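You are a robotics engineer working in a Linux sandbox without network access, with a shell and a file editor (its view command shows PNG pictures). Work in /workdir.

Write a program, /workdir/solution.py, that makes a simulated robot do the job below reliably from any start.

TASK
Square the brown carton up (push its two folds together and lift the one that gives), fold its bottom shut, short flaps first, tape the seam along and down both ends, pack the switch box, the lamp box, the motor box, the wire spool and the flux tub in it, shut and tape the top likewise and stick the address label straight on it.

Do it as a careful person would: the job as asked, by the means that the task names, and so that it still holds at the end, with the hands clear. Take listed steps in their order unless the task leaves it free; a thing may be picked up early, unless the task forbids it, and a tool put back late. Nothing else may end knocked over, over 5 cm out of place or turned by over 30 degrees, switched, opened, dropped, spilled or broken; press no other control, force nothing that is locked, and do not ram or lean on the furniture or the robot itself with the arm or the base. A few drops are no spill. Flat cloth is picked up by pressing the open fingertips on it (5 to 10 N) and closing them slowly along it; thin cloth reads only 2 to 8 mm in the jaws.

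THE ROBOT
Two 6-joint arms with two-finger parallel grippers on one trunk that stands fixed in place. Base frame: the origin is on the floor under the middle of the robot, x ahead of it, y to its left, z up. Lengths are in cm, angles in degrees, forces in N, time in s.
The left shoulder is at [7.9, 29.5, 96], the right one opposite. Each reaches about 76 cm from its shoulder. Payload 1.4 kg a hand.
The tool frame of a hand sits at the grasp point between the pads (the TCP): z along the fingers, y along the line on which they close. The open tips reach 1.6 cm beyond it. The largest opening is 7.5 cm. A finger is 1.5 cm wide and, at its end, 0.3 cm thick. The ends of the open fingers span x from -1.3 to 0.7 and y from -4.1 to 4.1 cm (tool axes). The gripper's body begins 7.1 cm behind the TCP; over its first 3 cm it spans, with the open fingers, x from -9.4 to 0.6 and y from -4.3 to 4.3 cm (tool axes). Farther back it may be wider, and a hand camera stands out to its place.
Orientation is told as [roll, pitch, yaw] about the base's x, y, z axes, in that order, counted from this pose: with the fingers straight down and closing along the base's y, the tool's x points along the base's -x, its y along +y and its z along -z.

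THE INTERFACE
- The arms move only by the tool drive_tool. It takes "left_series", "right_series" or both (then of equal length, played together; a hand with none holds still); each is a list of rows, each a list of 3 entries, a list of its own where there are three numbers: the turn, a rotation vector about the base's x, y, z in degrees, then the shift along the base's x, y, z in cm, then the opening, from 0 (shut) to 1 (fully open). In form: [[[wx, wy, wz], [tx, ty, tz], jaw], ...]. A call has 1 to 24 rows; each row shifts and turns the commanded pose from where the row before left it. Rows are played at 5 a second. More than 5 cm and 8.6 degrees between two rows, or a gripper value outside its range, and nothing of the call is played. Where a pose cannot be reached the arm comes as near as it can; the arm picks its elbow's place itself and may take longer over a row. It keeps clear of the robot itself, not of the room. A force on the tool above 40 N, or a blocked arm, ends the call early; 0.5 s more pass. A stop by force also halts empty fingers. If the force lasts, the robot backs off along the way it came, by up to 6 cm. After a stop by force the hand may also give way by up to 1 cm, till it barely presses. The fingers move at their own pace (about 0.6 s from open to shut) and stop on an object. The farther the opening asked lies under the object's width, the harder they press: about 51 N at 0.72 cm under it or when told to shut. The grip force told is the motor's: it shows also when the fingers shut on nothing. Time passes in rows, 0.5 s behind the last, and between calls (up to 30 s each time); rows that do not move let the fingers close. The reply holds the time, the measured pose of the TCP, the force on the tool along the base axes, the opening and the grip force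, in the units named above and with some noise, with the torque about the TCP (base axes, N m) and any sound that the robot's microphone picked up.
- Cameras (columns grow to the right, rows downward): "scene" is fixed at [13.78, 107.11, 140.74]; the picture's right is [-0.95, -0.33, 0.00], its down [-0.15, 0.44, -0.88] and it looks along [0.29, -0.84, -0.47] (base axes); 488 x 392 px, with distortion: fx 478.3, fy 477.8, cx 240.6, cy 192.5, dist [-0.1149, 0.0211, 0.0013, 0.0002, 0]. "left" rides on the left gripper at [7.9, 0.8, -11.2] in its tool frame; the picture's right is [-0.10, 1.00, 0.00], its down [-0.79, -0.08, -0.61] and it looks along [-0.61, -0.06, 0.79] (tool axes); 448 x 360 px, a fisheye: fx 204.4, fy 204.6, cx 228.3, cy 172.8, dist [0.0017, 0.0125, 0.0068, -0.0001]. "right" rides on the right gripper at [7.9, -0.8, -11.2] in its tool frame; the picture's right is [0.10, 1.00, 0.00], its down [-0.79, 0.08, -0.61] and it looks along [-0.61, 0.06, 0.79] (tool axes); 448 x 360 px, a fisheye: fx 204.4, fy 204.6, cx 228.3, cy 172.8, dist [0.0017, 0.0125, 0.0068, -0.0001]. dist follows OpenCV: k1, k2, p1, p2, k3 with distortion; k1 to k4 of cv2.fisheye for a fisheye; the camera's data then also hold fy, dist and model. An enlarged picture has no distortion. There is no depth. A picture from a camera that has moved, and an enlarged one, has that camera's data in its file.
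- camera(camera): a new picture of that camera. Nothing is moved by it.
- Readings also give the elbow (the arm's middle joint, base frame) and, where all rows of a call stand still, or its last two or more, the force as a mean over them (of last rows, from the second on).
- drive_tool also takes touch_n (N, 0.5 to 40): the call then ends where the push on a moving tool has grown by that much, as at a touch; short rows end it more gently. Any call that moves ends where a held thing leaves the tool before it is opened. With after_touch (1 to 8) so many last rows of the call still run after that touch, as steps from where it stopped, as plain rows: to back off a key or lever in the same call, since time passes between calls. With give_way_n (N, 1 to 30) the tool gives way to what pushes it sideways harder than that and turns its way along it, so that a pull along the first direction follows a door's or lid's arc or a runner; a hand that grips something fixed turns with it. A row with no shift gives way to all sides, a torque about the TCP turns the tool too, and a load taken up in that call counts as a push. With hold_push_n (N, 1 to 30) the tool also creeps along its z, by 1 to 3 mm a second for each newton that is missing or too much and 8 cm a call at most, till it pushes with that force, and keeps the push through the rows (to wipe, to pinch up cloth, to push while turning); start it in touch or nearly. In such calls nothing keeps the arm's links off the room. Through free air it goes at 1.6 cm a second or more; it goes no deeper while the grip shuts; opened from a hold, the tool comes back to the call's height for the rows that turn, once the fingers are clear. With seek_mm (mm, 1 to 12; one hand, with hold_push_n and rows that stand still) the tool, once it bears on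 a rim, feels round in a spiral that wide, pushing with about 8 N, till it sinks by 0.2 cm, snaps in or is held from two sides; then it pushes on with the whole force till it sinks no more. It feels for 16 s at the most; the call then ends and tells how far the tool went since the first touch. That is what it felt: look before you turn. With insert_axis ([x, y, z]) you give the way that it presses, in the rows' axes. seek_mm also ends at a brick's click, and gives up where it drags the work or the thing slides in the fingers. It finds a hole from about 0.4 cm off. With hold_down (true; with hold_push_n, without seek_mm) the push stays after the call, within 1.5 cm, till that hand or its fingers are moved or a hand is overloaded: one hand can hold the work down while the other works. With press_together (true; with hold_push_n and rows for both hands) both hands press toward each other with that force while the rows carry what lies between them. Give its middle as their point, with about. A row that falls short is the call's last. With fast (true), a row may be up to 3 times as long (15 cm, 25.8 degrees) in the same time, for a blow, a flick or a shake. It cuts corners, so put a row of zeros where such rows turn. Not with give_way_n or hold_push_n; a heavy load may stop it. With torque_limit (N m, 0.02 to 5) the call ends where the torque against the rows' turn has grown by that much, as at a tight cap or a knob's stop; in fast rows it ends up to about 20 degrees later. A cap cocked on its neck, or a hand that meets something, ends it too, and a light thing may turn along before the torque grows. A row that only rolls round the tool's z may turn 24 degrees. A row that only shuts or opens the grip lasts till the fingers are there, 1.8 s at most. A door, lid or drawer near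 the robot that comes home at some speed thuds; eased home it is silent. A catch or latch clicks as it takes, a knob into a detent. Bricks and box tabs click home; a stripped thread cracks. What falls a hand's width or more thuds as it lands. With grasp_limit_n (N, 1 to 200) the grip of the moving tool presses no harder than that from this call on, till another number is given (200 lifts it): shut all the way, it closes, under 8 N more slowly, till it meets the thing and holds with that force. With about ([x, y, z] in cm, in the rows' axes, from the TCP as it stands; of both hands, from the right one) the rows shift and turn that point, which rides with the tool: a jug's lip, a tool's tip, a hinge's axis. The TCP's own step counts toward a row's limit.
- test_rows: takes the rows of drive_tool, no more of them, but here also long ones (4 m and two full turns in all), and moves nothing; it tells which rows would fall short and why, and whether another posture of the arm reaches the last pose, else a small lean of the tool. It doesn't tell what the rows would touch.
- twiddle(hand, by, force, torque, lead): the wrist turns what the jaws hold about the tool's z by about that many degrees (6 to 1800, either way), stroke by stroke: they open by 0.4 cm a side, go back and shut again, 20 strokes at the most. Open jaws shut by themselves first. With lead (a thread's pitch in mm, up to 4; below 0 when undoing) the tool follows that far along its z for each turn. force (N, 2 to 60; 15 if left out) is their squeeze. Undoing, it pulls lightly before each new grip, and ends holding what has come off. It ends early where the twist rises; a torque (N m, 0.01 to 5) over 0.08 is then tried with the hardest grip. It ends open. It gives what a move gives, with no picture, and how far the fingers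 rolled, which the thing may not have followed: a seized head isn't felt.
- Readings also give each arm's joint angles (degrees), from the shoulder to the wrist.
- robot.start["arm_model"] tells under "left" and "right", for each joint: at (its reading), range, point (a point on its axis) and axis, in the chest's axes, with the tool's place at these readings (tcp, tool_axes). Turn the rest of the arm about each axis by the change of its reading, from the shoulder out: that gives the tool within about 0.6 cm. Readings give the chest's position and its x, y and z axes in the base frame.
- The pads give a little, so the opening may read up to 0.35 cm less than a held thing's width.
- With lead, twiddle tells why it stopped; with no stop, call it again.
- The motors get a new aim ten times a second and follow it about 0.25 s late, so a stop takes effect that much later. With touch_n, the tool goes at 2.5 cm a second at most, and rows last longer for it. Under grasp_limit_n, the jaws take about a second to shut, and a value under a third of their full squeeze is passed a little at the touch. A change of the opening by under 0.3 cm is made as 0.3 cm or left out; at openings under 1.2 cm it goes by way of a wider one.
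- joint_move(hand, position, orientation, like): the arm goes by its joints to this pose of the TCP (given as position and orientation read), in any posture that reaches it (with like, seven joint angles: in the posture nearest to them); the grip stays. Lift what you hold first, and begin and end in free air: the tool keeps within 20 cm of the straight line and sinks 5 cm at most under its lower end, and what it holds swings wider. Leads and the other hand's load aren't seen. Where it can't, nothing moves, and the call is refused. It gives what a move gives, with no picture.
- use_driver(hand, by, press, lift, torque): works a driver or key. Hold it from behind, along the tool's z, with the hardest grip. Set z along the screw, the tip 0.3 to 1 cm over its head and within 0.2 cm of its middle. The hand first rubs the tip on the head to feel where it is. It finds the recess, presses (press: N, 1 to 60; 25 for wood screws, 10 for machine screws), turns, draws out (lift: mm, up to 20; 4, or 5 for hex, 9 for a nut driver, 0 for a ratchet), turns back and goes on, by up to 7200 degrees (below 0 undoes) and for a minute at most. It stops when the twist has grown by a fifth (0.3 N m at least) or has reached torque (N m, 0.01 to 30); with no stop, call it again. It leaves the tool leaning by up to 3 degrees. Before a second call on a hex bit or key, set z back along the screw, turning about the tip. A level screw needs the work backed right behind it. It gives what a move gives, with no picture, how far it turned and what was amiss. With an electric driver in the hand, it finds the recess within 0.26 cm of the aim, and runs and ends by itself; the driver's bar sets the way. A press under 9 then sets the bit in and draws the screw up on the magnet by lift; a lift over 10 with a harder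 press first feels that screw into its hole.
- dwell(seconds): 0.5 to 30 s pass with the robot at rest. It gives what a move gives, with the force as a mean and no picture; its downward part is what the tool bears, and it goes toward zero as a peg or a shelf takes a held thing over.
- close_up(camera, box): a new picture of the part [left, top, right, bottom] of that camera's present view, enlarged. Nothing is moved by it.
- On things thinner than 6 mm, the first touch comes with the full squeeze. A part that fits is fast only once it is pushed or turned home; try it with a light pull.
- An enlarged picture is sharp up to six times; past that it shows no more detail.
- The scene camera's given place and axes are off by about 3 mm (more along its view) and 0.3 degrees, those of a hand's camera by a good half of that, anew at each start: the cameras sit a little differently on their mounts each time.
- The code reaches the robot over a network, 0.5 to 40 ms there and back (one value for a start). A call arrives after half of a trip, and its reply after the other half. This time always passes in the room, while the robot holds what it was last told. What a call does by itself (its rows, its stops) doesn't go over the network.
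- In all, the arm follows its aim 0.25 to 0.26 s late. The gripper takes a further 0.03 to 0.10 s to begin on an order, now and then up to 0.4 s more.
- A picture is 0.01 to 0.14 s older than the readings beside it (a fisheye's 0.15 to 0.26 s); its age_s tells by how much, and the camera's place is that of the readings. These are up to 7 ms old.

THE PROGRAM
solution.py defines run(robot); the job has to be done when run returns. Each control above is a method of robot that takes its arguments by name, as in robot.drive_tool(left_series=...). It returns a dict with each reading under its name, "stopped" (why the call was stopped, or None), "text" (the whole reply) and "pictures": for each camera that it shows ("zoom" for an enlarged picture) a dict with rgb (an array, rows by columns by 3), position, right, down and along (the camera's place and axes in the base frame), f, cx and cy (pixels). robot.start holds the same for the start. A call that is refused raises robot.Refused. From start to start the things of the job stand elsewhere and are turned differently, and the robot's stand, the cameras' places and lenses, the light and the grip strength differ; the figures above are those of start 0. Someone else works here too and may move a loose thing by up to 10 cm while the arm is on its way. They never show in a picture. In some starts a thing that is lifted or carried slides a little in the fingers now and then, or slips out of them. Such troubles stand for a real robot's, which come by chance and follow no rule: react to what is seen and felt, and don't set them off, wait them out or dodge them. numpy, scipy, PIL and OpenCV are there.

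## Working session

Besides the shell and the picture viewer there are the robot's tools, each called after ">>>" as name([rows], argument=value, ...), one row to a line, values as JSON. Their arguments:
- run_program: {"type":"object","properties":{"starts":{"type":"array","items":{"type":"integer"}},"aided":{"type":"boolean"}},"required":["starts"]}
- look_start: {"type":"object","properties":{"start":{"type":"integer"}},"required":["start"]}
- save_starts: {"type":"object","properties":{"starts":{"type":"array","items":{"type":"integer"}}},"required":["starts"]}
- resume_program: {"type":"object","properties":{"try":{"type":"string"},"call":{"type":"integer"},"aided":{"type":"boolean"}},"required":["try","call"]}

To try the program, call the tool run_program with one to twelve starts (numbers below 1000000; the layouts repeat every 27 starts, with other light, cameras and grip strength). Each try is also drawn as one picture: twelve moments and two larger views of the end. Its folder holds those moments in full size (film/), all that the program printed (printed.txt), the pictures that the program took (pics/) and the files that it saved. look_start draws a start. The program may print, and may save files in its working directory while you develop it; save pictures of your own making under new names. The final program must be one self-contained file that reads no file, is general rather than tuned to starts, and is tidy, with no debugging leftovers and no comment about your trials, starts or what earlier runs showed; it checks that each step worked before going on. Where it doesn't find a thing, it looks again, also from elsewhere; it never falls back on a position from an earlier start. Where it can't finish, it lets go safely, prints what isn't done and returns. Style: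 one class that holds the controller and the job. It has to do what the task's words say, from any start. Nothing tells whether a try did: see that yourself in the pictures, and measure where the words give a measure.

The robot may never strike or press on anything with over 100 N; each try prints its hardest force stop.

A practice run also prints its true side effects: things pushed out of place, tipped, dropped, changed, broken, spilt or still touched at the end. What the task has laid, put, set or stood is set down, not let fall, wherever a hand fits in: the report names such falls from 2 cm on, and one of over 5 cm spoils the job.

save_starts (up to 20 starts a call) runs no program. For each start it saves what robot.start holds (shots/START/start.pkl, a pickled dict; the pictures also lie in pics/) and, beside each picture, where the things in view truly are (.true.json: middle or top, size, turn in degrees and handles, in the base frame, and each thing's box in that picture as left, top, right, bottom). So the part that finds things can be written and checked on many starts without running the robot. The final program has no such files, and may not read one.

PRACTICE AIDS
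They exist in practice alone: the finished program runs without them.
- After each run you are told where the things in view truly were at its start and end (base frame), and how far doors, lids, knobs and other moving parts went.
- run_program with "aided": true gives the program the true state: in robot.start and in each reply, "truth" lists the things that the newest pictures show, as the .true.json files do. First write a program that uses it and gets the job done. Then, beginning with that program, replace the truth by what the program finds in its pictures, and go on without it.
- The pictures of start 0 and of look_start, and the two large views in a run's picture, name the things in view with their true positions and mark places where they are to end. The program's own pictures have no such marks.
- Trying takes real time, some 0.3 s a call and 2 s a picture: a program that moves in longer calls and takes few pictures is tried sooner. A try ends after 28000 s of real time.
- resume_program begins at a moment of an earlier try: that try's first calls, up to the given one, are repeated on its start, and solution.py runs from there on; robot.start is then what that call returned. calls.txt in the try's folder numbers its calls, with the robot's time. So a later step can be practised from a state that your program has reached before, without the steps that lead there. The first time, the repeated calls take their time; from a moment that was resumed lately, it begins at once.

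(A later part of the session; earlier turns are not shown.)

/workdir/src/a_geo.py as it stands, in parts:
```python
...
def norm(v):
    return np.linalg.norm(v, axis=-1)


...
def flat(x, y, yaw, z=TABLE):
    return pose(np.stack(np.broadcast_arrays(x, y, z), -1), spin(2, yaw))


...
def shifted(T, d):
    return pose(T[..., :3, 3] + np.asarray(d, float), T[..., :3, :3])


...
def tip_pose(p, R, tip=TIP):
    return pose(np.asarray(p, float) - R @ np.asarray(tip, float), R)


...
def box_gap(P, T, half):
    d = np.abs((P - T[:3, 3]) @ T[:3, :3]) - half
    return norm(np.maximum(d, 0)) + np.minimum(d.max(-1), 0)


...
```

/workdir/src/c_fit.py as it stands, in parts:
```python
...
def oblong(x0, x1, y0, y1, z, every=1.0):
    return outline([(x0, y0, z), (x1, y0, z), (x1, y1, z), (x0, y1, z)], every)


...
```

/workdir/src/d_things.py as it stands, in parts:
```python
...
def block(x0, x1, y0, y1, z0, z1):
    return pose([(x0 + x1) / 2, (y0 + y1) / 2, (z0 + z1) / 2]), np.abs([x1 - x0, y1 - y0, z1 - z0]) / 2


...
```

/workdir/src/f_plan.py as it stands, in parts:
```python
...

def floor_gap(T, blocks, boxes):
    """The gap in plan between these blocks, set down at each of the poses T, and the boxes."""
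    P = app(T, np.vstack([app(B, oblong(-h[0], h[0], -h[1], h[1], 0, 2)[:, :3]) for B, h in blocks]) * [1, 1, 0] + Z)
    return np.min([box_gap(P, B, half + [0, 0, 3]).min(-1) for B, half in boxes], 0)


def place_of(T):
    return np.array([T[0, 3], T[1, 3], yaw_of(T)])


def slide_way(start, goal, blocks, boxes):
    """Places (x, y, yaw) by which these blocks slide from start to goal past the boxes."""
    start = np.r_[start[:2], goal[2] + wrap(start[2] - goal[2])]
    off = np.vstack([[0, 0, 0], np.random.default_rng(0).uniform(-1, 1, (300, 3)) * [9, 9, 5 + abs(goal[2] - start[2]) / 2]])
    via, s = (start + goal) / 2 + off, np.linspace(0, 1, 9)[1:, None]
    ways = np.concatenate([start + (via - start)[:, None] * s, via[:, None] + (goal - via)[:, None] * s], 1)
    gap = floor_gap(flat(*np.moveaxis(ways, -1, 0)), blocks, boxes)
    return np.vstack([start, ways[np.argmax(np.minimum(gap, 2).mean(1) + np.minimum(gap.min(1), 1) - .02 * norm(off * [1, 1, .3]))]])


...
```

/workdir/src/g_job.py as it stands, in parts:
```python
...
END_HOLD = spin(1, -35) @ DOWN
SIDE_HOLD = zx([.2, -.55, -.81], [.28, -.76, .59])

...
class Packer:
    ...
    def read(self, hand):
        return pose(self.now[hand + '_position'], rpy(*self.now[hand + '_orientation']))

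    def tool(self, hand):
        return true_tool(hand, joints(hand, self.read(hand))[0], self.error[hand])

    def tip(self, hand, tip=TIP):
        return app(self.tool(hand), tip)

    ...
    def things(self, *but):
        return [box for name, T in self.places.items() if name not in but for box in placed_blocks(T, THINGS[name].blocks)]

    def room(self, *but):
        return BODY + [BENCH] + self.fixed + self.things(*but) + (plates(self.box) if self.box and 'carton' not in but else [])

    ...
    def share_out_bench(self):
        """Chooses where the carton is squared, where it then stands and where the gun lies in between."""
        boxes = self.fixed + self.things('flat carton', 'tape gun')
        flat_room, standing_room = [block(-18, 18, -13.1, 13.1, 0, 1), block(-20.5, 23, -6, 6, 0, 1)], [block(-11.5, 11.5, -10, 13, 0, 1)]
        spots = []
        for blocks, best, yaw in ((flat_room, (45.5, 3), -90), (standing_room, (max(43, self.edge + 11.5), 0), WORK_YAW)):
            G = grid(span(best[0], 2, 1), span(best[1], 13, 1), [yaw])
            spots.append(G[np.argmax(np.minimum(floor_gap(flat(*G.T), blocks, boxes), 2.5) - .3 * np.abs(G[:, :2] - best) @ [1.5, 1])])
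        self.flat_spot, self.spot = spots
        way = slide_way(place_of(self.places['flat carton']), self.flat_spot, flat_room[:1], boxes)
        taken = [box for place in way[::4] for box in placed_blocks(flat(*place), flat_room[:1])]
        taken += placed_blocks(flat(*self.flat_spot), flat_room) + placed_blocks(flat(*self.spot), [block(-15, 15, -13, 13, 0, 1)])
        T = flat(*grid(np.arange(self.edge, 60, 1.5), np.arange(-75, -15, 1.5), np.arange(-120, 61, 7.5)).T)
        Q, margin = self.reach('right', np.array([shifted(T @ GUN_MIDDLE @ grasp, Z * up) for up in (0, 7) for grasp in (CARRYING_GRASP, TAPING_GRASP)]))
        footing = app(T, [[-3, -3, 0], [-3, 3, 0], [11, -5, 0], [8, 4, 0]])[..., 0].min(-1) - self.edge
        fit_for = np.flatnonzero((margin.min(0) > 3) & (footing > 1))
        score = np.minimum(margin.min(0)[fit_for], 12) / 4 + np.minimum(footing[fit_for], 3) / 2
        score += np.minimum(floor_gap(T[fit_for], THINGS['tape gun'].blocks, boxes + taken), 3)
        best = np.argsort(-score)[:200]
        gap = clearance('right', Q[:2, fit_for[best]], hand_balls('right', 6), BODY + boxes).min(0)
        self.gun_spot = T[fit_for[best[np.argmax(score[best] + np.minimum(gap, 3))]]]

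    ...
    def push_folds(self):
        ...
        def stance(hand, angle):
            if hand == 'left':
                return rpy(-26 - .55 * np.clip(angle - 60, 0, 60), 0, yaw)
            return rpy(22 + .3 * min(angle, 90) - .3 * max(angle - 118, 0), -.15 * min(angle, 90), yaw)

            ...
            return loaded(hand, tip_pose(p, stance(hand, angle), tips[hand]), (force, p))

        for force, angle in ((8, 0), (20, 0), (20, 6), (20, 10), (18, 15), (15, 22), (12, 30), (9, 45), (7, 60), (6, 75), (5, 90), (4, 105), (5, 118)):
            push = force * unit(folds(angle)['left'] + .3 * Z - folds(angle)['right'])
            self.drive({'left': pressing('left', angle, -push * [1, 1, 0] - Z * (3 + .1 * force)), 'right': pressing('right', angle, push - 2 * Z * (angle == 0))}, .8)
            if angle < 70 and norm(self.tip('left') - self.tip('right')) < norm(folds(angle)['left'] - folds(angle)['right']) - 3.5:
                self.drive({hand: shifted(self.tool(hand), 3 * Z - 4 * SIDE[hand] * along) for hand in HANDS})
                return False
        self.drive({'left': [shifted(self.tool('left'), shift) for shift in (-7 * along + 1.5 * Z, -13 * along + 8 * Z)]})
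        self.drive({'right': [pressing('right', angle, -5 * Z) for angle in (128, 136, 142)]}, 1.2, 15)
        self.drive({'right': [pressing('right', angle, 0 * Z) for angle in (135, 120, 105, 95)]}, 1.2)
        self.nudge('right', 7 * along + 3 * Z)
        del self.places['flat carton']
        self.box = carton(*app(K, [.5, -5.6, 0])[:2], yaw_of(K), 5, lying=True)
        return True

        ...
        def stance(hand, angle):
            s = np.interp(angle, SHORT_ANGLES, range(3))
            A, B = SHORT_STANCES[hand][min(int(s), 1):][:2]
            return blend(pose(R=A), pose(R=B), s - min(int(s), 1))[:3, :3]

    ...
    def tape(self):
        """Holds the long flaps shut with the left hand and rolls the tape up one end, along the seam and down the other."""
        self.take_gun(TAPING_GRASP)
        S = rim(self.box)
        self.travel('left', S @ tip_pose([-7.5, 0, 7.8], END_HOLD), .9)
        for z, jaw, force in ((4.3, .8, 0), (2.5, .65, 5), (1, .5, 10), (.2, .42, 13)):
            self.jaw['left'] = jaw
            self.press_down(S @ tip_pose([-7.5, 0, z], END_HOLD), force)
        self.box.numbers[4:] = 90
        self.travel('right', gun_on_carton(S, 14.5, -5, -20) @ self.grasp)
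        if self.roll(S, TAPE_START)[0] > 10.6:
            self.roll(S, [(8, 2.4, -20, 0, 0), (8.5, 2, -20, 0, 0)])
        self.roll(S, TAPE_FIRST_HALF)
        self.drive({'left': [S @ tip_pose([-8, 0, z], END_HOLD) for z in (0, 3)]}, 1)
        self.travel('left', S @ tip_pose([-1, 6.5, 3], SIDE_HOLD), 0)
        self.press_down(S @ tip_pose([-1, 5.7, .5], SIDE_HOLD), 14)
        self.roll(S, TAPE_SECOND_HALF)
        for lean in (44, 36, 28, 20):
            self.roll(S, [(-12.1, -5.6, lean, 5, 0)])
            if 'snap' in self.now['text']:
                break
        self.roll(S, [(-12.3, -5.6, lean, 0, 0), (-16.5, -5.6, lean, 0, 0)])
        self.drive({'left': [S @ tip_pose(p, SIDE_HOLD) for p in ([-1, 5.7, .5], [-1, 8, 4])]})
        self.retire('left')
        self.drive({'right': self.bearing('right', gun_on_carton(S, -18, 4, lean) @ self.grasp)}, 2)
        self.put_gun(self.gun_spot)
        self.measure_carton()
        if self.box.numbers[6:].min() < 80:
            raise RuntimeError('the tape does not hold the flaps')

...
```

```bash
        (length, breadth, height), S, walls, balls = SIZES[name], rim(self.box), self.inside(), hand_balls('left', width + .8)
        half = np.array([length + breadth - width, width, height]) / 2
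        angles, axes = orientations(yaw_of(S) + np.arange(-30, 31, 10) * (1 if length == breadth else .33), pitch + np.arange(-15, 16, 5), np.arange(-8, 9, 4))
        held = axes @ rpy(0, -pitch, 0).T
        middle = app(S, [*SLOTS[name][:2], .75 - self.box.depth]) + Z * (np.abs(held[:, 2]) @ half)[:, None]
        tips = middle + held[:, :, 2] * (half[2] - PINCH_DEPTH)
        Q, margin = self.reach('left', tip_pose(tips, axes))
        score = np.minimum(margin, 15) / 10 + 3 * np.minimum(clearance('left', Q, balls, walls), 1.3)
        best = np.argmax(score - np.abs(angles - [yaw_of(S), pitch, 0]) @ [.05 * (length > breadth), .067, .067])
        (yaw, pitch, roll), (x, y, z) = angles[best], app(inv(S), tips[best])
        way = [tip_pose(tips[best], axes[best])]
        for up in (3.5, 7, 11, 15, FLAP + 3.5 - z):
            G = grid(x + np.arange(-3, 4) * (up > 4), [y, y * .6 if up > 4 else y], pitch + np.arange(0, 11, 2.5))
            poses = tip_pose(app(S, np.c_[G[:, :2], np.full(len(G), z + up)]), rpy(roll, -G[:, 2], yaw))
            Q, margin = self.reach('left', poses)
            score = np.minimum(margin, 12) / 3 + 2 * np.minimum(clearance('left', Q, balls, walls), 2) - np.maximum(np.abs(G[:, 0]) - 6, 0)
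            best = np.argmax(score - np.abs(G - [x, y, pitch]) @ [.15, .1, .03])
            x, y, pitch = G[best]
            way.append(poses[best])
        return way[::-1]

    def pack(self, name):
        self.retire('right')
        for _ in range(4):
            self.find(name, 'left')
            T, pitch, width = self.plan_pick(name)
            self.travel('left', shifted(T, 6 * Z), min((width + 2.2) / 7.5, 1))
            if not self.still_there(name, 'left'):
                continue
            self.arrive('left', T)
            self.grip('left', 0, grasp_limit_n=20)
            if abs(self.width('left') - width) < .7:
                break
            self.grip('left', min((width + 2.2) / 7.5, 1))
            self.nudge('left', 6 * Z)
        else:
            raise RuntimeError('the %s cannot be grasped' % name)
        self.load['left'] = load_balls(inv(T) @ self.places.pop(name), np.array([[0, 0, SIZES[name][2] / 2, norm(SIZES[name]) / 2 - .8]]))
        self.nudge('left', 6 * Z, 1.5)
        way = self.plan_place(name, pitch, width)
        self.travel('left', way[0])
        self.see('left')
        self.drive({'left': way[1:-1] + [shifted(way[-1], Z)]}, 2)
        self.drive({'left': shifted(way[-1], .1 * Z)}, .5, 1)
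        self.grip('left', (width + 1) / 7.5)
        self.load['left'] = NO_LOAD
        self.drive({'left': way[-2::-1]}, 2)
        self.see('left')

    # ------------------------------------------------------------ the label

    def take_label(self):
        """Peels the label off its feeder by its free end; returns the tool's pose in the frame of that end."""
        G = grid(np.arange(0, 41, 5), np.arange(10, 41, 5), np.arange(-10, 41, 10))
        for _ in range(3):
            K = self.find('label', 'right')
            Q, margin = self.reach('right', np.array([[K @ label_grasp(*g, back) for back in (0, 4)] for g in G]))
            gap = clearance('right', Q, hand_balls('right', 2.6), self.room('label')).min(1)
            slant, pitch, twist = G[np.argmax(np.minimum(margin.min(1), 10) + 3 * np.minimum(gap, 1.5) - np.abs(G - [15, 15, 0]) @ [.05, .08, .08])]
            self.travel('right', K @ label_grasp(slant, pitch, twist, 4), .35)
            self.see('right')
            self.arrive('right', K @ label_grasp(slant, pitch, twist), 1)
            self.grip('right', 0, grasp_limit_n=200)
            T = self.tool('right')
            self.drive({'right': [shifted(T, K[:3, :3] @ shift) for shift in ([-.3, 0, 1], [-1, 0, 2.5], [-2, 0, 4.5], [-4, 0, 7.5])]}, .7)
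            grasp = tip_pose(1.5 * X, zy(spin(2, slant + 3) @ X, -Z))
            self.load['right'] = load_balls(inv(grasp), np.array([(x, 0, -.1 * x, 2.8) for x in (3, 6.5)]))
            return grasp

    def stick_label(self):
        self.retire('left')
        grasp, S = self.take_label(), rim(self.box)

        def held(x, z, tilt):
            return S @ pose([x, -4.3, z], spin(1, tilt)) @ grasp

        self.travel('right', held(-3.5, 9, 30))
        self.look('left', app(held(-3.5, 9, 30) @ inv(grasp), 4.5 * X), 20)
        self.drive({'right': [held(*k) for k in ((-2.8, 6, 30), (-3.2, 5, 30), (-3.8, 3.5, 28), (-4.2, 2, 25), (-4.3, 1.1, 22))]}, .6, 1)
        self.grip('right', .12)
        self.load['right'] = NO_LOAD
        self.drive({'right': [held(-7.3, 1.1, 22)]}, .5)
        self.nudge('right', 4 * Z)
        self.retire('left')
        points = app(S, [[x, -4.3, .3] for x in (3.6, 1.2, -1.2, -3.6)])
        axes = self.upright_fingers('right', points)
        self.travel('right', tip_pose(points[0] + 3 * Z, axes), .3)
        for p in points:
            T = tip_pose(p, axes)
            self.drive({'right': [shifted(T, Z), loaded('right', T, (-8 * Z, p))]}, 1, 2)
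            self.drive({'right': shifted(T, 1.5 * Z)}, 1)
        self.nudge('right', 3 * Z)
        self.measure_carton()

    def make_room_for_gun(self):
        """Pushes the carton off the gun's place, if it stands on it."""
        G, far = flat(*self.box.numbers[:3]), np.arange(0, 18.)
        places, outside = shifted(G, far[:, None] * G[:3, 1]), [block(-10.85, 10.85, -7.85, 7.85, 0, 1)]
        home = placed_blocks(self.gun_home, THINGS['tape gun'].blocks + [block(-9, 3, -6.5, 3, 0, 6)])
        gap = np.minimum(floor_gap(places, outside, home), floor_gap(places, outside, self.things()))
        far = far[np.argmax(np.minimum(gap, 3) - .02 * far)]
        if far:
            def pushing(s):
                return G @ tip_pose([0, s - 8.2, 3.5], zy([0, .75, -.66], -X))

            self.travel('right', pushing(-2.5), 1)
            self.drive({'right': [pushing(far + .8), pushing(far - 3)]}, 1)
            self.box.numbers[:2] += far * G[:2, 1]
            self.measure_carton(doubt=1.5)

    # ------------------------------------------------------------ the whole job

    def steps(self):
        shutting = [('folding the short flaps of the %s', self.fold_short_flaps), ('folding the long flaps of the %s', self.fold_long_flaps), ('taping the %s', self.tape)]
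        return ([('finding the things', self.survey), ('clearing the gun away', self.clear_gun_away), ('squaring the carton', self.square_up),
                 ('standing it bottom up', self.stand_up)] + [(text % 'bottom', step) for text, step in shutting]
                + [('tipping it over', self.tip_over), ('standing it upright', self.stand_up), ('opening its top', self.spread_short_flaps)]
                + [('packing the ' + name, lambda name=name: self.pack(name)) for name in SLOTS] + [(text % 'top', step) for text, step in shutting]
                + [('sticking the label on', self.stick_label), ('making room for the gun', self.make_room_for_gun), ('putting the gun back', self.put_gun_back),
                   ('taking the hands away', self.retire)])
E
sed -i 's/^from types import SimpleNamespace/import re\nfrom types import SimpleNamespace/' src/a_geo.py
cat > src/devrun.py <<'E'
import sys; sys.path.insert(0,'/workdir/src')
from lib import *
import lib, traceback
DEV=dict(truth_carton=True, upto=99, hooks=None)
class Dev(Packer):
    def __init__(s,robot):
        Packer.__init__(s,robot); s.n=0; s.truth={}; s.fresh={}; s.views=[]; s.stage=0; s.cpu=time.process_time(); s.t0=time.time()
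        s.startno=int(re.findall(r'start(\d+)',os.getcwd())[-1]); s.logf=open('log.txt','w'); s.quiet=False
        s.note_truth(robot.start)
        if s.now['time_s']>0:
            fs=sorted(glob.glob('/workdir/runs/*_start%d/state_*.pkl'%s.startno),key=os.path.getmtime)[::-1]; best=None
            for f in fs:
                d=pickle.load(open(f,'rb')); c=abs(d['t']-s.now['time_s'])+sum(norm((d['at'][h]-s.read(h))[:3,3]) for h in HANDS)
                if best is None or c<best[0]-1e-6: best=(c,f,d)
            s.log('resume',best[:2]); s.__dict__.update(best[2]['state'])
    def log(s,*a): print('#%d t%.0f'%(s.n,s.now['time_s']),*a,file=s.logf,flush=True)
    def note_truth(s,r):
        if r.get('truth'): s.fresh={t['name']:t for t in r['truth']}; s.truth.update(s.fresh)
    def call(s,control,**kw):
        r=Packer.call(s,control,**kw); s.n+=1; s.note_truth(r)
        extra=[l[:150] for l in r['text'].split('\n') if 'heard' in l.lower() or 'out of reach' in l]
        if r['stopped'] or extra: s.log('  !',sys._getframe(1).f_code.co_name,s.where(),r['stopped'],*extra)
        return r
    def where(s):
        return '/'.join(f.name for f in traceback.extract_stack() if f.filename.endswith('g_job.py') and f.name not in('play','drive','call','<lambda>','swing'))
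    def true_box(s):
        t={k.replace('brown carton','').strip():v for k,v in s.fresh.items() if k.startswith('brown carton')}
        w=[180-v['now'] if 'back' in k else v['now'] for k,v in t.items() if k.endswith('wall')]; th=np.radians(w[0] if w else getattr(s,'shear',90)); s.shear=np.degrees(th)
        v=np.array([np.cos(th),-np.sin(th),0])*7.5; mid={'front':-v+Y*.17,'back':v-Y*.17,'left':-X*10.67,'right':X*10.67}; A=[];B=[]
        for k,p in t.items():
            w=k.split()
            if k=='': A.append(mid['front']); B.append(p['centre'])
            elif k.endswith('wall'): A.append(mid[w[0]]); B.append(p['centre'])
            elif k.endswith('flap'): A.append(mid[w[0]]+Z*(5.6 if w[0] in('front','back') else 5.2)*(1 if w[1]=='top' else -1)); B.append(p['pivot'])
        if len(A)<3: return None
        A=np.array(A);B=np.array(B);Rr=Rotation.align_vectors(B-B.mean(0),A-A.mean(0))[0].as_matrix(); C=pose(B.mean(0)-Rr@A.mean(0),Rr)
        S0=rim(s.box) if s.box else flat(0,0,-90)@turn(0,90); lying=abs(C[2,2])<.7; want=S0[:3,2] if s.box and s.box.lying==lying else Z if not lying else -S0[:3,1]
        e=np.sign(C[:3,2]@want); x=C[:3,0]*np.sign(C[:3,0]@S0[:3,0]); z=e*C[:3,2]; S=pose(C[:3,3]+5.6*z,np.column_stack([x,np.cross(z,x),z])); fl=[0]*4; sk=0
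        for k,m in mid.items():
            l=app(inv(S)@C,m); i=(L if l[0]<0 else R) if k in('left','right') else (N if l[1]<0 else F); fl[i]=s.truth.get('brown carton %s %s flap'%(k,'top' if e>0 else 'bottom'),{}).get('now',0)
            if i==F: sk=np.degrees(np.arctan2(l[0],l[1]))
        b=carton(*S[:2,3],yaw_of(S),sk,fl,s.box.depth if s.box else OPEN_DEPTH,lying); b.tilt=norm(rvec(inv(rim(b))@S)); b.dz=S[2,3]-rim(b)[2,3]; return b
    def see(s,hand):
        v=Packer.see(s,hand)
        if s.stage:
            w=SimpleNamespace(**v.__dict__); w.rgb=np.clip(v.rgb/1.3,0,255).astype(np.uint8)
            s.views.append(dict(view=w,where=s.where(),stage=s.stage,n=s.n,truth=dict(s.fresh),box=pickle.loads(pickle.dumps(s.box)),true_box=s.true_box() if s.box else None,tool={h:s.tool(h) for h in HANDS},grasp=s.grasp,places=dict(s.places),width={h:s.width(h) for h in HANDS}))
        return v
    def measure_carton(s,*a,**k):
        exp=s.box.numbers.copy(); r=Packer.measure_carton(s,*a,**k); b=s.true_box()
        if b is None: s.log('  carton',exp.round(1),'->',s.box.numbers.round(1)); return r
        s.log('  carton true',b.numbers.round(1),'tilt %.0f dz %.1f'%(b.tilt,b.dz),'lying'*b.lying,'off',(s.box.numbers-b.numbers).round(1))
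        if DEV['truth_carton']: s.box=b
        return r
    def find(s,name,hand):
        n=s.n; T=Packer.find(s,name,hand)
        try: E=inv(true_pose(s.truth,name))@T; e='off %s %.1f'%(E[:3,3].round(1),wrap(yaw_of(E),180))
        except KeyError: e=''
        s.log('  found',name,place_of(T).round(1),e,'%.2f'%DEBUG[-1][1]); return T
    def still_there(s,name,hand):
        k=len(DEBUG); r=Packer.still_there(s,name,hand)
        if not r: s.log('  NOT still there',name,DEBUG[k:k+1])
        return r
    def travel(s,hand,T,jaw=None):
        t=time.process_time()
        try: return Packer.travel(s,hand,T,jaw)
        except RuntimeError:
            q,m=s.reach(hand,T); s.log('  travel failed',hand,T[:3,3],q.round(),'margin %.0f'%m,'gaps',clearance(hand,np.array([s.posture(hand),q]),s.balls(hand),s.room(),s.arm(OTHER[hand]))); raise
        finally:
            if time.process_time()-t>3: s.log('  slow travel',s.where(),'%.0fs'%(time.process_time()-t))
    def drive(s,ways,*a,**k):
        for h,w in ways.items():
            q,m=s.reach(h,np.reshape(w,(-1,4,4)))
            if m.min()<0: s.log('  beyond reach',h,s.where(),'%.0f'%m.min(),q[m.argmin()].round())
        r=Packer.drive(s,ways,*a,**k)
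        if DEV['hooks']: DEV['hooks'](s,ways)
        return r
    def roll(s,S,way):
        r=Packer.roll(s,S,way); b=s.true_box(); g=s.fresh.get('blue tape gun')
        s.log('  roll',way[-1][:3],r.round(1),'box',(b.numbers-s.box.numbers)[:3].round(1) if b else '','gun off',(S[:3,:3].T@(g['centre']-(s.tool('right')@inv(s.grasp))[:3,3])).round(1) if g else ''); return r
    def dump(s):
        keep={k:v for k,v in s.__dict__.items() if k not in('robot','now','views','logf','n','cpu','t0','startno')}
        pickle.dump(dict(state=keep,t=s.now['time_s'],at={h:s.read(h) for h in HANDS}),open('state_%02d.pkl'%s.stage,'wb'))
        pickle.dump(s.views,open('views.pkl','wb'))
    def go(s):
        steps=s.steps(); text=''
        try:
            while s.stage<min(len(steps),DEV['upto']):
                text,step=steps[s.stage]; s.log('==',s.stage,text,'real %.0f cpu %.0f'%(time.time()-s.t0,time.process_time()-s.cpu)); step(); s.stage+=1
                if s.stage==1: s.log('  spots',s.flat_spot,s.spot,place_of(s.gun_spot),'edge',s.edge)
                s.dump()
            s.log('== done','real %.0f cpu %.0f'%(time.time()-s.t0,time.process_time()-s.cpu)); print('done')
        except Exception as e:
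            s.log('FAILED',text,traceback.format_exc()[-700:]); print('FAILED',s.stage,repr(e)[:100]); pickle.dump(s.views,open('views.pkl','wb'))
E
cat > solution.py <<'E'
import sys; sys.path.insert(0,'/workdir/src')
from devrun import *
def run(robot):
    Dev(robot).go()
E
cat > fake.py <<'E'
"""kinematic stand-in for the robot, to catch slips of the pen"""
import sys; sys.path.insert(0,'/workdir/src')
from devrun import *
import lib
n=int(sys.argv[1]); os.makedirs('/tmp/fake_start%d'%n,exist_ok=True); os.chdir('/tmp/fake_start%d'%n)
V,truth=balanced(n); found={**pickle.load(open('/workdir/found0.pkl','rb')),**pickle.load(open('/workdir/found1.pkl','rb'))}[n]
class Fake:
    def __init__(s): s.T={h:tool_at(h,REST) for h in HANDS}; s.w={h:0 for h in HANDS}; s.t=0; s.start=s.reply()
    def reply(s):
        r=dict(time_s=s.t,stopped=None,text='snap')
        for h in HANDS: r[h+'_position']=s.T[h][:3,3]; r[h+'_orientation']=Rotation.from_matrix(s.T[h][:3,:3]@DOWN).as_euler('xyz',degrees=True); r[h+'_width']=s.w[h]
        return r
    def drive_tool(s,**k):
        for h in HANDS:
            for w,t,j in k.get(h+'_series',[]):
                assert norm(w)<8.6 and norm(t)<5 and 0<=j<=1
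                s.T[h]=pose(s.T[h][:3,3]+t,rmat(w)@s.T[h][:3,:3]); s.w[h]=max(j*7.5,getattr(s,'obj',{}).get(h,0))
        s.t+=.5+.2*max(len(k.get(h+'_series',[])) for h in HANDS); return s.reply()
class FDev(Dev):
    def see(s,h): s.pics=getattr(s,'pics',0)+1
    def find(s,name,hand): s.look(hand,app(s.places[name],Z*THINGS[name].level),22+.6*norm(THINGS[name].lines[:,:2]).max()); return s.places[name]
    def still_there(s,name,hand): s.robot.obj={hand:2.6 if name=='tape gun' else s.plan_pick(name)[2]}; return True
    def grip(s,h,j,**k):
        Dev.grip(s,h,j,**k); 
        if j>0: s.robot.obj={}
    def survey(s):
        s.error=pickle.load(open('/workdir/runs/076_start%d/err.pkl'%n,'rb')); s.mount={v.hand:v.mount for v in V}; s.edge,end=bench_edges(V); s.fixed=[block(-50,150,end-20,end,0,200)]
        s.places={k:found[k] if k=='board' else true_pose(truth,k) for k in THINGS}; s.fixed.append(block(s.edge,120,s.places['tray'][1,3]+19,120,74,83)); s.gun_home=s.places['tape gun']; s.share_out_bench()
    def push_folds(s):
        tip=s.tip; s.tip=lambda h,t=TIP: tip(h,t)+[0,SIDE[h]*.9,0]; r=Dev.push_folds(s); del s.tip; return r
    def drive(s,ways,*a,**k):
        Dev.drive(s,ways,*a,**k)
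        for h in ways:
            B=s.balls(h); B=B[(B[:,2]<-1)|(np.arange(len(B))>=len(B)-len(s.load[h]))]; Q=joints(h,np.reshape(ways[h],(-1,4,4)))[0]
            g=clearance(h,Q,B,BODY+s.fixed+s.things('flat carton','tape gun','label',*(SLOTS if 'pack' in s.where() else []),'tray'),None).min(); o=ball_gap(*s.arm(h),*s.arm(OTHER[h]))
            if g<.8 or o<1: s.log('  close',h,s.where(),'%.1f other %.1f'%(g,o))
d=FDev(Fake()); d.go(); print('pics',d.pics); print(open('log.txt').read() if len(sys.argv)>2 else '')
E
export OMP_NUM_THREADS=1 OPENBLAS_NUM_THREADS=1; python fake.py 7 v | grep -v "carton \[" | grep -v roll | cut -c1-200
```

```text
FAILED 2 RuntimeError('the carton does not open')
pics 5
#0 t0 == 0 finding the things real 0 cpu 0
#0 t0   spots [ 44.5  -5.  -90. ] [ 41.  -2. -35.] [ 25.1 -58.5   7.5] edge 17.6
#0 t0 == 1 clearing the gun away real 3 cpu 3
#9 t18 == 2 squaring the carton real 3 cpu 3
#42 t90 FAILED squaring the carton Traceback (most recent call last):
  File "/workdir/src/devrun.py", line 89, in go
    text,step=steps[s.stage]; s.log('==',s.stage,text,'real %.0f cpu %.0f'%(time.time()-s.t0,time.process_time()-s.cpu)); step(); s.stage+=1
                                                                                                                          ~~~~^^
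  File "/workdir/src/g_job.py", line 437, in square_up
    raise RuntimeError('the carton does not open')
RuntimeError: the carton does not open
```

```bash
cd /workdir; export OMP_NUM_THREADS=1 OPENBLAS_NUM_THREADS=1; sed -i 's/@ \[1.5, 1\])\])/@ [3, 1])])/' src/g_job.py; sed -i 's/^class Fake:/lib.loaded=lambda h,T,*l: T\nclass Fake:/' fake.py; (for n in 0 2 5 6 8 9; do python fake.py $n; done > o1 &  for n in 7 13 14 21 23 25; do python fake.py $n; done > o2; wait); cat o1 o2 | grep -v pics; grep -v "carton \[" /tmp/fake_start7/log.txt | grep -v roll | cut -c1-200; for n in 0 2 5 6 8 9 13 14 21 23 25; do echo "-- $n"; grep -E "close|beyond|failed|slow|FAILED" /tmp/fake_start$n/log.txt | cut -d' ' -f3- | cut -c1-150 | uniq | head -8; done
```

```text
done

done

done

done

done

done

done

done

done

done

done

done

#0 t0 == 0 finding the things real 0 cpu 0
#0 t0   spots [ 45.5  -5.  -90. ] [ 43.   0. -35.] [ 26.6 -48.   45. ] edge 17.6
#0 t0 == 1 clearing the gun away real 3 cpu 3
#9 t15 == 2 squaring the carton real 3 cpu 3
#40 t65   close left square_up/push_folds -2.1 other 27.4
#45 t79 == 3 standing it bottom up real 5 cpu 5
#57 t107 == 4 folding the short flaps of the bottom real 6 cpu 5
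#81 t144 == 5 folding the long flaps of the bottom real 7 cpu 6
#97 t167 == 6 taping the bottom real 8 cpu 7
#148 t266 == 7 tipping it over real 10 cpu 9
#154 t283   close left tip_over 0.1 other 30.0
#157 t288 == 8 standing it upright real 11 cpu 9
#168 t310 == 9 opening its top real 11 cpu 10
#183 t336 == 10 packing the flux tub real 12 cpu 11
#194 t362 == 11 packing the wire spool real 14 cpu 13
#205 t387 == 12 packing the switch box real 16 cpu 14
#217 t415 == 13 packing the motor box real 16 cpu 15
#228 t436 == 14 packing the lamp box real 17 cpu 16
#239 t461 == 15 folding the short flaps of the top real 18 cpu 17
#266 t502 == 16 folding the long flaps of the top real 20 cpu 19
#282 t524 == 17 taping the top real 21 cpu 20
#333 t623 == 18 sticking the label on real 24 cpu 22
#360 t686 == 19 making room for the gun real 25 cpu 23
#360 t686 == 20 putting the gun back real 25 cpu 23
#369 t705 == 21 taking the hands away real 26 cpu 24
#371 t710 == done real 26 cpu 24
-- 0
  close left square_up/push_folds -1.2 other 27.4
-- 2
-- 5
  close left square_up/push_folds -0.1 other 27.4
-- 6
  close left square_up/push_folds 0.4 other 27.4
-- 8
  close right tape/roll 0.5 other 19.2
-- 9
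  close left square_up/push_folds -0.5 other 27.4
  beyond reach left tape -5 [11. 49. 47. 87. 54. 86.]
-- 13
-- 14
  close left square_up/push_folds -0.5 other 27.4
-- 21
-- 23
-- 25
```

```bash
cd /workdir; export OMP_NUM_THREADS=1 OPENBLAS_NUM_THREADS=1; cat > ed.py <<'E'
def sub(f,*pairs):
    f='/workdir/src/'+f; s=open(f).read()
    for a,b in zip(pairs[::2],pairs[1::2]):
        assert s.count(a)==1,(s.count(a),a); s=s.replace(a,b)
    open(f,'w').write(s)
def cut(f,start,end,new):
    f='/workdir/src/'+f; s=open(f).read(); assert s.count(start)==1,(s.count(start),start); i=s.index(start); j=s.index(end,i+1) if end else len(s); open(f,'w').write(s[:i]+new+s[j:])
E
python - <<'E'
from ed import *
cut('f_plan.py','def floor_gap','def place_of','''def cramping(T, blocks, boxes, room):
    """By how much these blocks, set down at each of the poses T, come nearer to the boxes than room."""
    P = app(T, np.vstack([app(B, oblong(-h[0], h[0], -h[1], h[1], 0, 2)[:, :3]) for B, h in blocks]) * [1, 1, 0] + .6 * Z)
    lack = np.maximum(room - np.array([box_gap(P, B, half) for B, half in boxes]), 0)
    return (lack.max(-1) + .1 * np.maximum(lack - room, 0).sum(-1)).sum(0)


''')
sub('f_plan.py',"    gap = floor_gap(flat(*np.moveaxis(ways, -1, 0)), blocks, boxes)\n","    lack = cramping(flat(*np.moveaxis(ways, -1, 0)), blocks, boxes, 2) ** 2\n",
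"np.argmax(np.minimum(gap, 2).mean(1) + np.minimum(gap.min(1), 1) - .02 * norm(off * [1, 1, .3]))","np.argmin(lack.mean(1) + .02 * norm(off * [1, 1, .3]))")
sub('g_job.py',"np.argmax(np.minimum(floor_gap(flat(*G.T), blocks, boxes), 2.5) - .3 * np.abs(G[:, :2] - best) @ [3, 1])","np.argmin(cramping(flat(*G.T), blocks, boxes, 3) + np.abs(G[:, :2] - best) @ [.6, .3])",
"[block(-11.5, 11.5, -10, 13, 0, 1)]","[block(-11.5, 11.5, -10, 13, 0, 1), block(0, 20, -3, 3, 0, 1)]",
"score += np.minimum(floor_gap(T[fit_for], THINGS['tape gun'].blocks, boxes + taken), 3)","score -= cramping(T[fit_for], THINGS['tape gun'].blocks, boxes + taken, 3)",
"""        gap = np.minimum(floor_gap(places, outside, home), floor_gap(places, outside, self.things()))
        far = far[np.argmax(np.minimum(gap, 3) - .02 * far)]""","""        far = far[np.argmin(cramping(places, outside, home + self.things(), 2.5) + .05 * far)]""",
"([-1, 5.7, .5], [-1, 8, 4])","([-1, 5.7, .5], [-1, 6.2, 3.5])","zx([.2, -.55, -.81], [.28, -.76, .59])","zx([.22, -.6, -.77], [.26, -.72, .64])",
"[shifted(self.tool('left'), shift) for shift in (-7 * along + 1.5 * Z, -13 * along + 8 * Z)]","""[tip_pose(self.tip('left') - out * along + up * Z, stance('left', angle))
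                             for out, up, angle in ((5, 3, 110), (10, 8, 85), (12, 15, 65))]""")
E
(for n in 0 5 8; do python fake.py $n; done > o1 &  for n in 7 9 21; do python fake.py $n; done > o2; wait); cat o1 o2 | grep FAI; for n in 0 5 7 8 9 21; do echo "-- $n"; grep -E "spots|close|beyond|failed|slow|FAILED" /tmp/fake_start$n/log.txt | cut -d' ' -f3- | cut -c1-150 | uniq | head -8; done
```

```text
-- 0
  spots [ 45.5  -6.  -90. ] [ 43.9  -3.  -35. ] [ 41.4 -43.5  45. ] edge 32.400000000000006
  close left square_up/push_folds 0.5 other 26.7
-- 5
  spots [ 45.5  -2.  -90. ] [ 43.   0. -35.] [ 33.3 -43.5 -90. ] edge 22.8
-- 7
  spots [ 45.5  -6.  -90. ] [ 42.  -3. -35.] [ 25.1 -45.   52.5] edge 17.6
  close left square_up/push_folds 0.7 other 26.7
-- 8
  spots [ 43.5   3.  -90. ] [ 41.   0. -35.] [ 29.6 -43.5 -82.5] edge 17.6
-- 9
  spots [ 45.5   3.  -90. ] [ 44.3   0.  -35. ] [ 41.8 -45.  -90. ] edge 32.8
-- 21
  spots [ 45.5   3.  -90. ] [ 43.   0. -35.] [ 44.1 -40.5 -75. ] edge 27.6
```

>>> run_program(starts=[1,7,13,5], aided=true)

```text
start 1: the program ran to its end; ended at 191 s after 100 calls; force stops 1, the hardest at 40 N; side effects: parcel right is still touched; parcel back is still touched; parcel left is still touched; picture: runs/077_start1/film.png
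truly, at the start (base frame, cm): brown carton middle [52.3, 15.6, 74.2], turned -91.0 degrees; switch box middle [48.6, 40.3, 75.6], turned -82.0 degrees; brown carton inside top [47.3, 15.6, 81.8], turned -91.0 degrees; lamp box middle [56.7, 44.7, 75.7], turned 7.0 degrees; motor box middle [56.8, 37.1, 76.1], turned 2.0 degrees; wire spool middle [40.8, 43.7, 75.8], turned 95.0 degrees; flux tub middle [41.6, 35.7, 76.3], turned -85.0 degrees; address label middle [60.3, -36.1, 81.5], turned -87.0 degrees; brown carton back bottom flap middle [42.8, 0.7, 75.1], turned to 0.0 degrees (shut 90.0, open 0.0); brown carton front bottom flap middle [42.9, 15.7, 74.2], turned to 0.0 degrees (shut 90.0, open 0.0); brown carton left bottom flap middle [43.3, 18.7, 74.8], turned to 0.0 degrees (shut 90.0, open 0.0); brown carton back wall middle [52.1, 0.6, 75.1], turned to 178.0 degrees (shut 90.0, open 0.0); brown carton left wall middle [52.3, 18.6, 74.8], turned to 2.0 degrees (shut 90.0, open 0.0); order tray middle [49.1, 40.3, 74.6], turned -85.0 degrees; blue tape gun middle [51.7, -18.1, 76.9], turned 11.0 degrees; brown carton back top flap middle [61.5, 0.5, 75.1], turned to 0.0 degrees (shut 90.0, open 0.0)
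truly, at the end (base frame, cm): brown carton middle [46.8, 7.0, 74.6], turned -93.0 degrees; switch box middle [48.6, 40.3, 75.6], turned -82.0 degrees; brown carton inside top [41.6, 7.4, 82.1], turned -93.0 degrees; lamp box middle [56.7, 44.7, 75.7], turned 7.0 degrees; motor box middle [56.8, 37.1, 76.1], turned 2.0 degrees; wire spool middle [40.8, 43.7, 75.8], turned 95.0 degrees; flux tub middle [41.6, 35.7, 76.3], turned -85.0 degrees; address label middle [60.3, -36.1, 81.5], turned -87.0 degrees; brown carton left wall middle [46.9, 13.9, 81.2], turned to 58.7 degrees (shut 90.0, open 0.0); brown carton right wall middle [45.9, -7.4, 81.3], turned to 58.7 degrees (shut 90.0, open 0.0); brown carton left top flap middle [55.9, 13.5, 81.4], turned to 0.0 degrees (shut 90.0, open 0.0); brown carton left bottom flap middle [37.9, 14.3, 80.9], turned to 0.0 degrees (shut 90.0, open 0.0); brown carton back wall middle [46.1, -0.5, 87.9], turned to 121.3 degrees (shut 90.0, open 0.0); brown carton right bottom flap middle [37.0, -7.0, 81.1], turned to 0.1 degrees (shut 90.0, open 0.0); brown carton right top flap middle [54.9, -7.8, 81.6], turned to -0.0 degrees (shut 90.0, open 0.0); brown carton front top flap middle [56.1, 6.6, 74.8], turned to 0.1 degrees (shut 90.0, open 0.0)
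truly, parts that move: brown carton back bottom flap turns from 90 (shut) to 0 (open) degrees: 0 at the start, 0 to 0 on the way, 0 at the end; brown carton front bottom flap turns from 90 (shut) to 0 (open) degrees: 0 at the start, 0 to 1.1 on the way, 1.1 at the end; brown carton left bottom flap turns from 90 (shut) to 0 (open) degrees: 0 at the start, 0 to 0 on the way, 0 at the end; brown carton back wall turns from 90 (shut) to 0 (open) degrees: 178 at the start, 121.3 to 178 on the way, 121.3 at the end; brown carton left wall turns from 90 (shut) to 0 (open) degrees: 2 at the start, 2 to 58.7 on the way, 58.7 at the end; brown carton back top flap turns from 90 (shut) to 0 (open) degrees: 0 at the start, 0 to 0 on the way, 0 at the end; brown carton left top flap turns from 90 (shut) to 0 (open) degrees: 0 at the start, 0 to 0 on the way, 0 at the end; brown carton front top flap turns from 90 (shut) to 0 (open) degrees: 0 at the start, 0 to 0.1 on the way, 0.1 at the end
FAILED 2 RuntimeError('an arm was stopped: stopped in row 2 (left hand): the force on the tool passed its lim

start 7: the program ran to its end; ended at 216 s after 114 calls; force stops 0; side effects: none; picture: runs/077_start7/film.png
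truly, at the start (base frame, cm): brown carton middle [39.2, 3.6, 74.2], turned -106.0 degrees; switch box middle [38.2, 25.8, 75.6], turned -87.0 degrees; brown carton inside top [34.4, 5.0, 81.8], turned -106.0 degrees; lamp box middle [46.7, 29.6, 75.7], turned 2.0 degrees; motor box middle [46.2, 22.0, 76.1], turned -3.0 degrees; wire spool middle [30.7, 29.9, 75.8], turned 90.0 degrees; flux tub middle [30.9, 21.9, 76.3], turned -90.0 degrees; address label middle [48.1, -51.5, 81.5], turned -92.0 degrees; brown carton back bottom flap middle [25.9, -8.1, 75.1], turned to 0.0 degrees (shut 90.0, open 0.0); brown carton back wall middle [34.9, -10.8, 75.1], turned to 178.0 degrees (shut 90.0, open 0.0); brown carton front bottom flap middle [30.2, 6.2, 74.2], turned to 0.0 degrees (shut 90.0, open 0.0); brown carton left bottom flap middle [31.4, 9.0, 74.8], turned to 0.0 degrees (shut 90.0, open 0.0); brown carton left wall middle [40.0, 6.5, 74.8], turned to 2.0 degrees (shut 90.0, open 0.0); brown carton back top flap middle [43.9, -13.4, 75.1], turned to 0.0 degrees (shut 90.0, open 0.0); brown carton front top flap middle [48.2, 0.9, 74.2], turned to 0.0 degrees (shut 90.0, open 0.0); brown carton left top flap middle [48.6, 3.9, 74.8], turned to 0.0 degrees (shut 90.0, open 0.0)
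truly, at the end (base frame, cm): brown carton middle [46.6, -7.4, 74.2], turned -91.0 degrees; switch box middle [38.2, 25.8, 75.6], turned -87.0 degrees; lamp box middle [46.7, 29.6, 75.7], turned 2.0 degrees; motor box middle [46.2, 22.0, 76.1], turned -3.0 degrees; wire spool middle [30.7, 29.9, 75.8], turned 90.0 degrees; flux tub middle [30.9, 21.9, 76.3], turned -90.0 degrees; address label middle [48.1, -51.5, 81.5], turned -92.0 degrees; brown carton right wall middle [46.3, -18.4, 81.9], turned to 87.4 degrees (shut 90.0, open 0.0); brown carton back wall middle [46.5, -8.1, 89.5], turned to 92.6 degrees (shut 90.0, open 0.0); brown carton left wall middle [46.8, 2.9, 81.9], turned to 87.4 degrees (shut 90.0, open 0.0); brown carton right bottom flap middle [37.4, -18.3, 81.8], turned to 0.0 degrees (shut 90.0, open 0.0); brown carton back bottom flap middle [37.2, -7.9, 89.5], turned to 0.0 degrees (shut 90.0, open 0.0); brown carton left bottom flap middle [37.8, 3.1, 81.9], turned to 0.0 degrees (shut 90.0, open 0.0); brown carton right top flap middle [55.3, -18.6, 81.8], turned to -0.0 degrees (shut 90.0, open 0.0); brown carton left top flap middle [55.8, 2.8, 81.9], turned to 0.0 degrees (shut 90.0, open 0.0); brown carton back top flap middle [55.9, -8.3, 89.5], turned to 0.0 degrees (shut 90.0, open 0.0)
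truly, parts that move: brown carton back bottom flap turns from 90 (shut) to 0 (open) degrees: 0 at the start, 0 to 0 on the way, 0 at the end; brown carton back wall turns from 90 (shut) to 0 (open) degrees: 178 at the start, 45 to 178 on the way, 92.6 at the end; brown carton front bottom flap turns from 90 (shut) to 0 (open) degrees: 0 at the start, 0 to 0.6 on the way, 0.6 at the end; brown carton left bottom flap turns from 90 (shut) to 0 (open) degrees: 0 at the start, 0 to 0 on the way, 0 at the end; brown carton left wall turns from 90 (shut) to 0 (open) degrees: 2 at the start, 2 to 135 on the way, 87.4 at the end; brown carton back top flap turns from 90 (shut) to 0 (open) degrees: 0 at the start, 0 to 0 on the way, 0 at the end; brown carton front top flap turns from 90 (shut) to 0 (open) degrees: 0 at the start, 0 to 0.1 on the way, 0.1 at the end; brown carton left top flap turns from 90 (shut) to 0 (open) degrees: 0 at the start, 0 to 0 on the way, 0 at the end
FAILED 2 TypeError("can't multiply sequence by non-int of type 'numpy.bool'")

start 13: the program ran to its end; ended at 193 s after 103 calls; force stops 1, the hardest at 40 N; side effects: parcel back is still touched; parcel left is still touched; picture: runs/077_start13/film.png
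truly, at the start (base frame, cm): brown carton middle [54.3, 24.0, 74.2], turned -96.0 degrees; switch box middle [53.8, 46.5, 75.6], turned -89.0 degrees; brown carton inside top [49.4, 24.6, 81.8], turned -96.0 degrees; lamp box middle [62.4, 50.0, 75.7], turned 0.0 degrees; motor box middle [61.7, 42.4, 76.1], turned -5.0 degrees; wire spool middle [46.4, 50.8, 75.8], turned 88.0 degrees; flux tub middle [46.4, 42.8, 76.3], turned -92.0 degrees; address label middle [54.1, -31.6, 81.5], turned -70.0 degrees; brown carton back bottom flap middle [43.4, 10.1, 75.1], turned to 0.0 degrees (shut 90.0, open 0.0); brown carton back wall middle [52.7, 9.1, 75.1], turned to 178.0 degrees (shut 90.0, open 0.0); brown carton front bottom flap middle [45.0, 25.0, 74.2], turned to 0.0 degrees (shut 90.0, open 0.0); brown carton left bottom flap middle [45.7, 28.0, 74.8], turned to 0.0 degrees (shut 90.0, open 0.0); blue tape gun middle [52.5, -12.0, 76.9], turned 8.0 degrees; brown carton back top flap middle [62.0, 8.1, 75.1], turned to 0.0 degrees (shut 90.0, open 0.0); brown carton left wall middle [54.7, 27.0, 74.8], turned to 2.0 degrees (shut 90.0, open 0.0)
truly, at the end (base frame, cm): brown carton middle [46.3, 10.4, 76.1], turned -92.0 degrees; switch box middle [53.8, 46.5, 75.6], turned -89.0 degrees; brown carton inside top [41.3, 11.9, 83.6], turned -92.0 degrees; lamp box middle [62.4, 50.0, 75.7], turned 0.0 degrees; motor box middle [61.7, 42.4, 76.1], turned -5.0 degrees; wire spool middle [46.4, 50.8, 75.8], turned 88.0 degrees; flux tub middle [46.4, 42.8, 76.3], turned -92.0 degrees; address label middle [54.1, -31.6, 81.5], turned -70.0 degrees; brown carton left wall middle [46.4, 15.4, 79.8], turned to 33.4 degrees (shut 90.0, open 0.0); brown carton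 right wall middle [45.5, -5.5, 82.9], turned to 33.4 degrees (shut 90.0, open 0.0); brown carton left bottom flap middle [37.4, 15.8, 79.7], turned to 0.0 degrees (shut 90.0, open 0.0); brown carton left top flap middle [55.4, 15.1, 79.9], turned to 0.0 degrees (shut 90.0, open 0.0); brown carton back wall middle [45.7, -0.5, 86.6], turned to 146.6 degrees (shut 90.0, open 0.0); brown carton right bottom flap middle [36.5, -5.2, 82.8], turned to 0.1 degrees (shut 90.0, open 0.0); brown carton right top flap middle [54.5, -5.9, 83.0], turned to 0.1 degrees (shut 90.0, open 0.0); brown carton front bottom flap middle [36.9, 10.8, 75.9], turned to 0.3 degrees (shut 90.0, open 0.0)
truly, parts that move: brown carton back bottom flap turns from 90 (shut) to 0 (open) degrees: 0 at the start, 0 to 0 on the way, 0 at the end; brown carton back wall turns from 90 (shut) to 0 (open) degrees: 178 at the start, 146.6 to 178 on the way, 146.6 at the end; brown carton front bottom flap turns from 90 (shut) to 0 (open) degrees: 0 at the start, 0 to 0.3 on the way, 0.3 at the end; brown carton left bottom flap turns from 90 (shut) to 0 (open) degrees: 0 at the start, 0 to 0 on the way, 0 at the end; brown carton back top flap turns from 90 (shut) to 0 (open) degrees: 0 at the start, 0 to 0 on the way, 0 at the end; brown carton left wall turns from 90 (shut) to 0 (open) degrees: 2 at the start, 2 to 33.4 on the way, 33.4 at the end; brown carton left top flap turns from 90 (shut) to 0 (open) degrees: 0 at the start, 0 to 0 on the way, 0 at the end; brown carton front top flap turns from 90 (shut) to 0 (open) degrees: 0 at the start, 0 to 0 on the way, 0 at the end
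FAILED 2 RuntimeError('an arm was stopped: stopped in row 2 (left hand): the force on the tool passed its lim

start 5: the program ran to its end; ended at 217 s after 116 calls; force stops 1, the hardest at 40 N; side effects: none; picture: runs/077_start5/film.png
truly, at the start (base frame, cm): brown carton middle [40.9, 3.3, 74.2], turned 8.0 degrees; switch box middle [43.6, 30.4, 75.6], turned -84.0 degrees; brown carton inside top [41.5, -1.6, 81.8], turned 8.0 degrees; lamp box middle [51.9, 34.6, 75.7], turned 5.0 degrees; motor box middle [51.7, 27.0, 76.1], turned 0.0 degrees; wire spool middle [35.9, 34.1, 75.8], turned 93.0 degrees; flux tub middle [36.5, 26.1, 76.3], turned -87.0 degrees; address label middle [49.4, -48.6, 81.5], turned -75.0 degrees; brown carton left bottom flap middle [39.1, -6.0, 74.8], turned to 0.0 degrees (shut 90.0, open 0.0); brown carton left wall middle [37.9, 2.9, 74.8], turned to 2.0 degrees (shut 90.0, open 0.0); brown carton front bottom flap middle [42.1, -6.0, 74.2], turned to 0.0 degrees (shut 90.0, open 0.0); brown carton left top flap middle [36.7, 11.8, 74.8], turned to 0.0 degrees (shut 90.0, open 0.0); brown carton front top flap middle [39.6, 12.6, 74.2], turned to 0.0 degrees (shut 90.0, open 0.0); orange t-shirt middle [58.9, 54.7, 77.1], its own corners (two of the hem, then the upper outer ends) [[62.1, 55.8, 74.9], [59.5, 56.5, 74.1], [53.1, 63.3, 74.1], [61.6, 44.7, 74.2]], the middle of its top edge [54.5, 53.0, 74.2], 21% lying open; brown carton back bottom flap middle [57.0, -3.9, 75.1], turned to 0.0 degrees (shut 90.0, open 0.0); brown carton back wall middle [55.7, 5.4, 75.1], turned to 178.0 degrees (shut 90.0, open 0.0)
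truly, at the end (base frame, cm): brown carton middle [45.2, 2.8, 74.2], turned -89.0 degrees; switch box middle [43.6, 30.4, 75.6], turned -84.0 degrees; brown carton inside top [40.2, 2.7, 81.8], turned -89.0 degrees; lamp box middle [51.9, 34.6, 75.7], turned 5.0 degrees; motor box middle [51.7, 27.0, 76.1], turned 0.0 degrees; wire spool middle [35.9, 34.1, 75.8], turned 93.0 degrees; flux tub middle [36.5, 26.1, 76.3], turned -87.0 degrees; address label middle [49.4, -48.6, 81.5], turned -75.0 degrees; brown carton left wall middle [45.2, 5.9, 75.9], turned to 10.5 degrees (shut 90.0, open 0.0); brown carton left top flap middle [54.2, 6.0, 75.9], turned to 0.3 degrees (shut 90.0, open 0.0); brown carton left bottom flap middle [36.2, 5.9, 75.9], turned to 0.0 degrees (shut 90.0, open 0.0); brown carton back wall middle [45.3, -12.0, 77.3], turned to 169.5 degrees (shut 90.0, open 0.0); brown carton right wall middle [45.4, -15.1, 75.5], turned to 10.5 degrees (shut 90.0, open 0.0); brown carton front top flap middle [54.6, 2.9, 74.2], turned to -0.0 degrees (shut 90.0, open 0.0); brown carton front bottom flap middle [35.8, 2.7, 74.2], turned to 0.4 degrees (shut 90.0, open 0.0); order tray middle [44.1, 30.4, 74.6], turned -87.0 degrees
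truly, parts that move: brown carton left bottom flap turns from 90 (shut) to 0 (open) degrees: 0 at the start, 0 to 0 on the way, 0 at the end; brown carton left wall turns from 90 (shut) to 0 (open) degrees: 2 at the start, 2 to 31.6 on the way, 10.5 at the end; brown carton front bottom flap turns from 90 (shut) to 0 (open) degrees: 0 at the start, 0 to 0.5 on the way, 0.4 at the end; brown carton left top flap turns from 90 (shut) to 0 (open) degrees: 0 at the start, 0 to 0.4 on the way, 0.3 at the end; brown carton front top flap turns from 90 (shut) to 0 (open) degrees: 0 at the start, 0 to 0 on the way, -0 at the end; brown carton back bottom flap turns from 90 (shut) to 0 (open) degrees: 0 at the start, 0 to 0.6 on the way, 0.4 at the end; brown carton back wall turns from 90 (shut) to 0 (open) degrees: 178 at the start, 148.4 to 178 on the way, 169.5 at the end; brown carton back top flap turns from 90 (shut) to 0 (open) degrees: 0 at the start, 0 to 0 on the way, 0 at the end
FAILED 2 RuntimeError('an arm was stopped: stopped in row 2 (left hand): the force on the tool passed its lim
```

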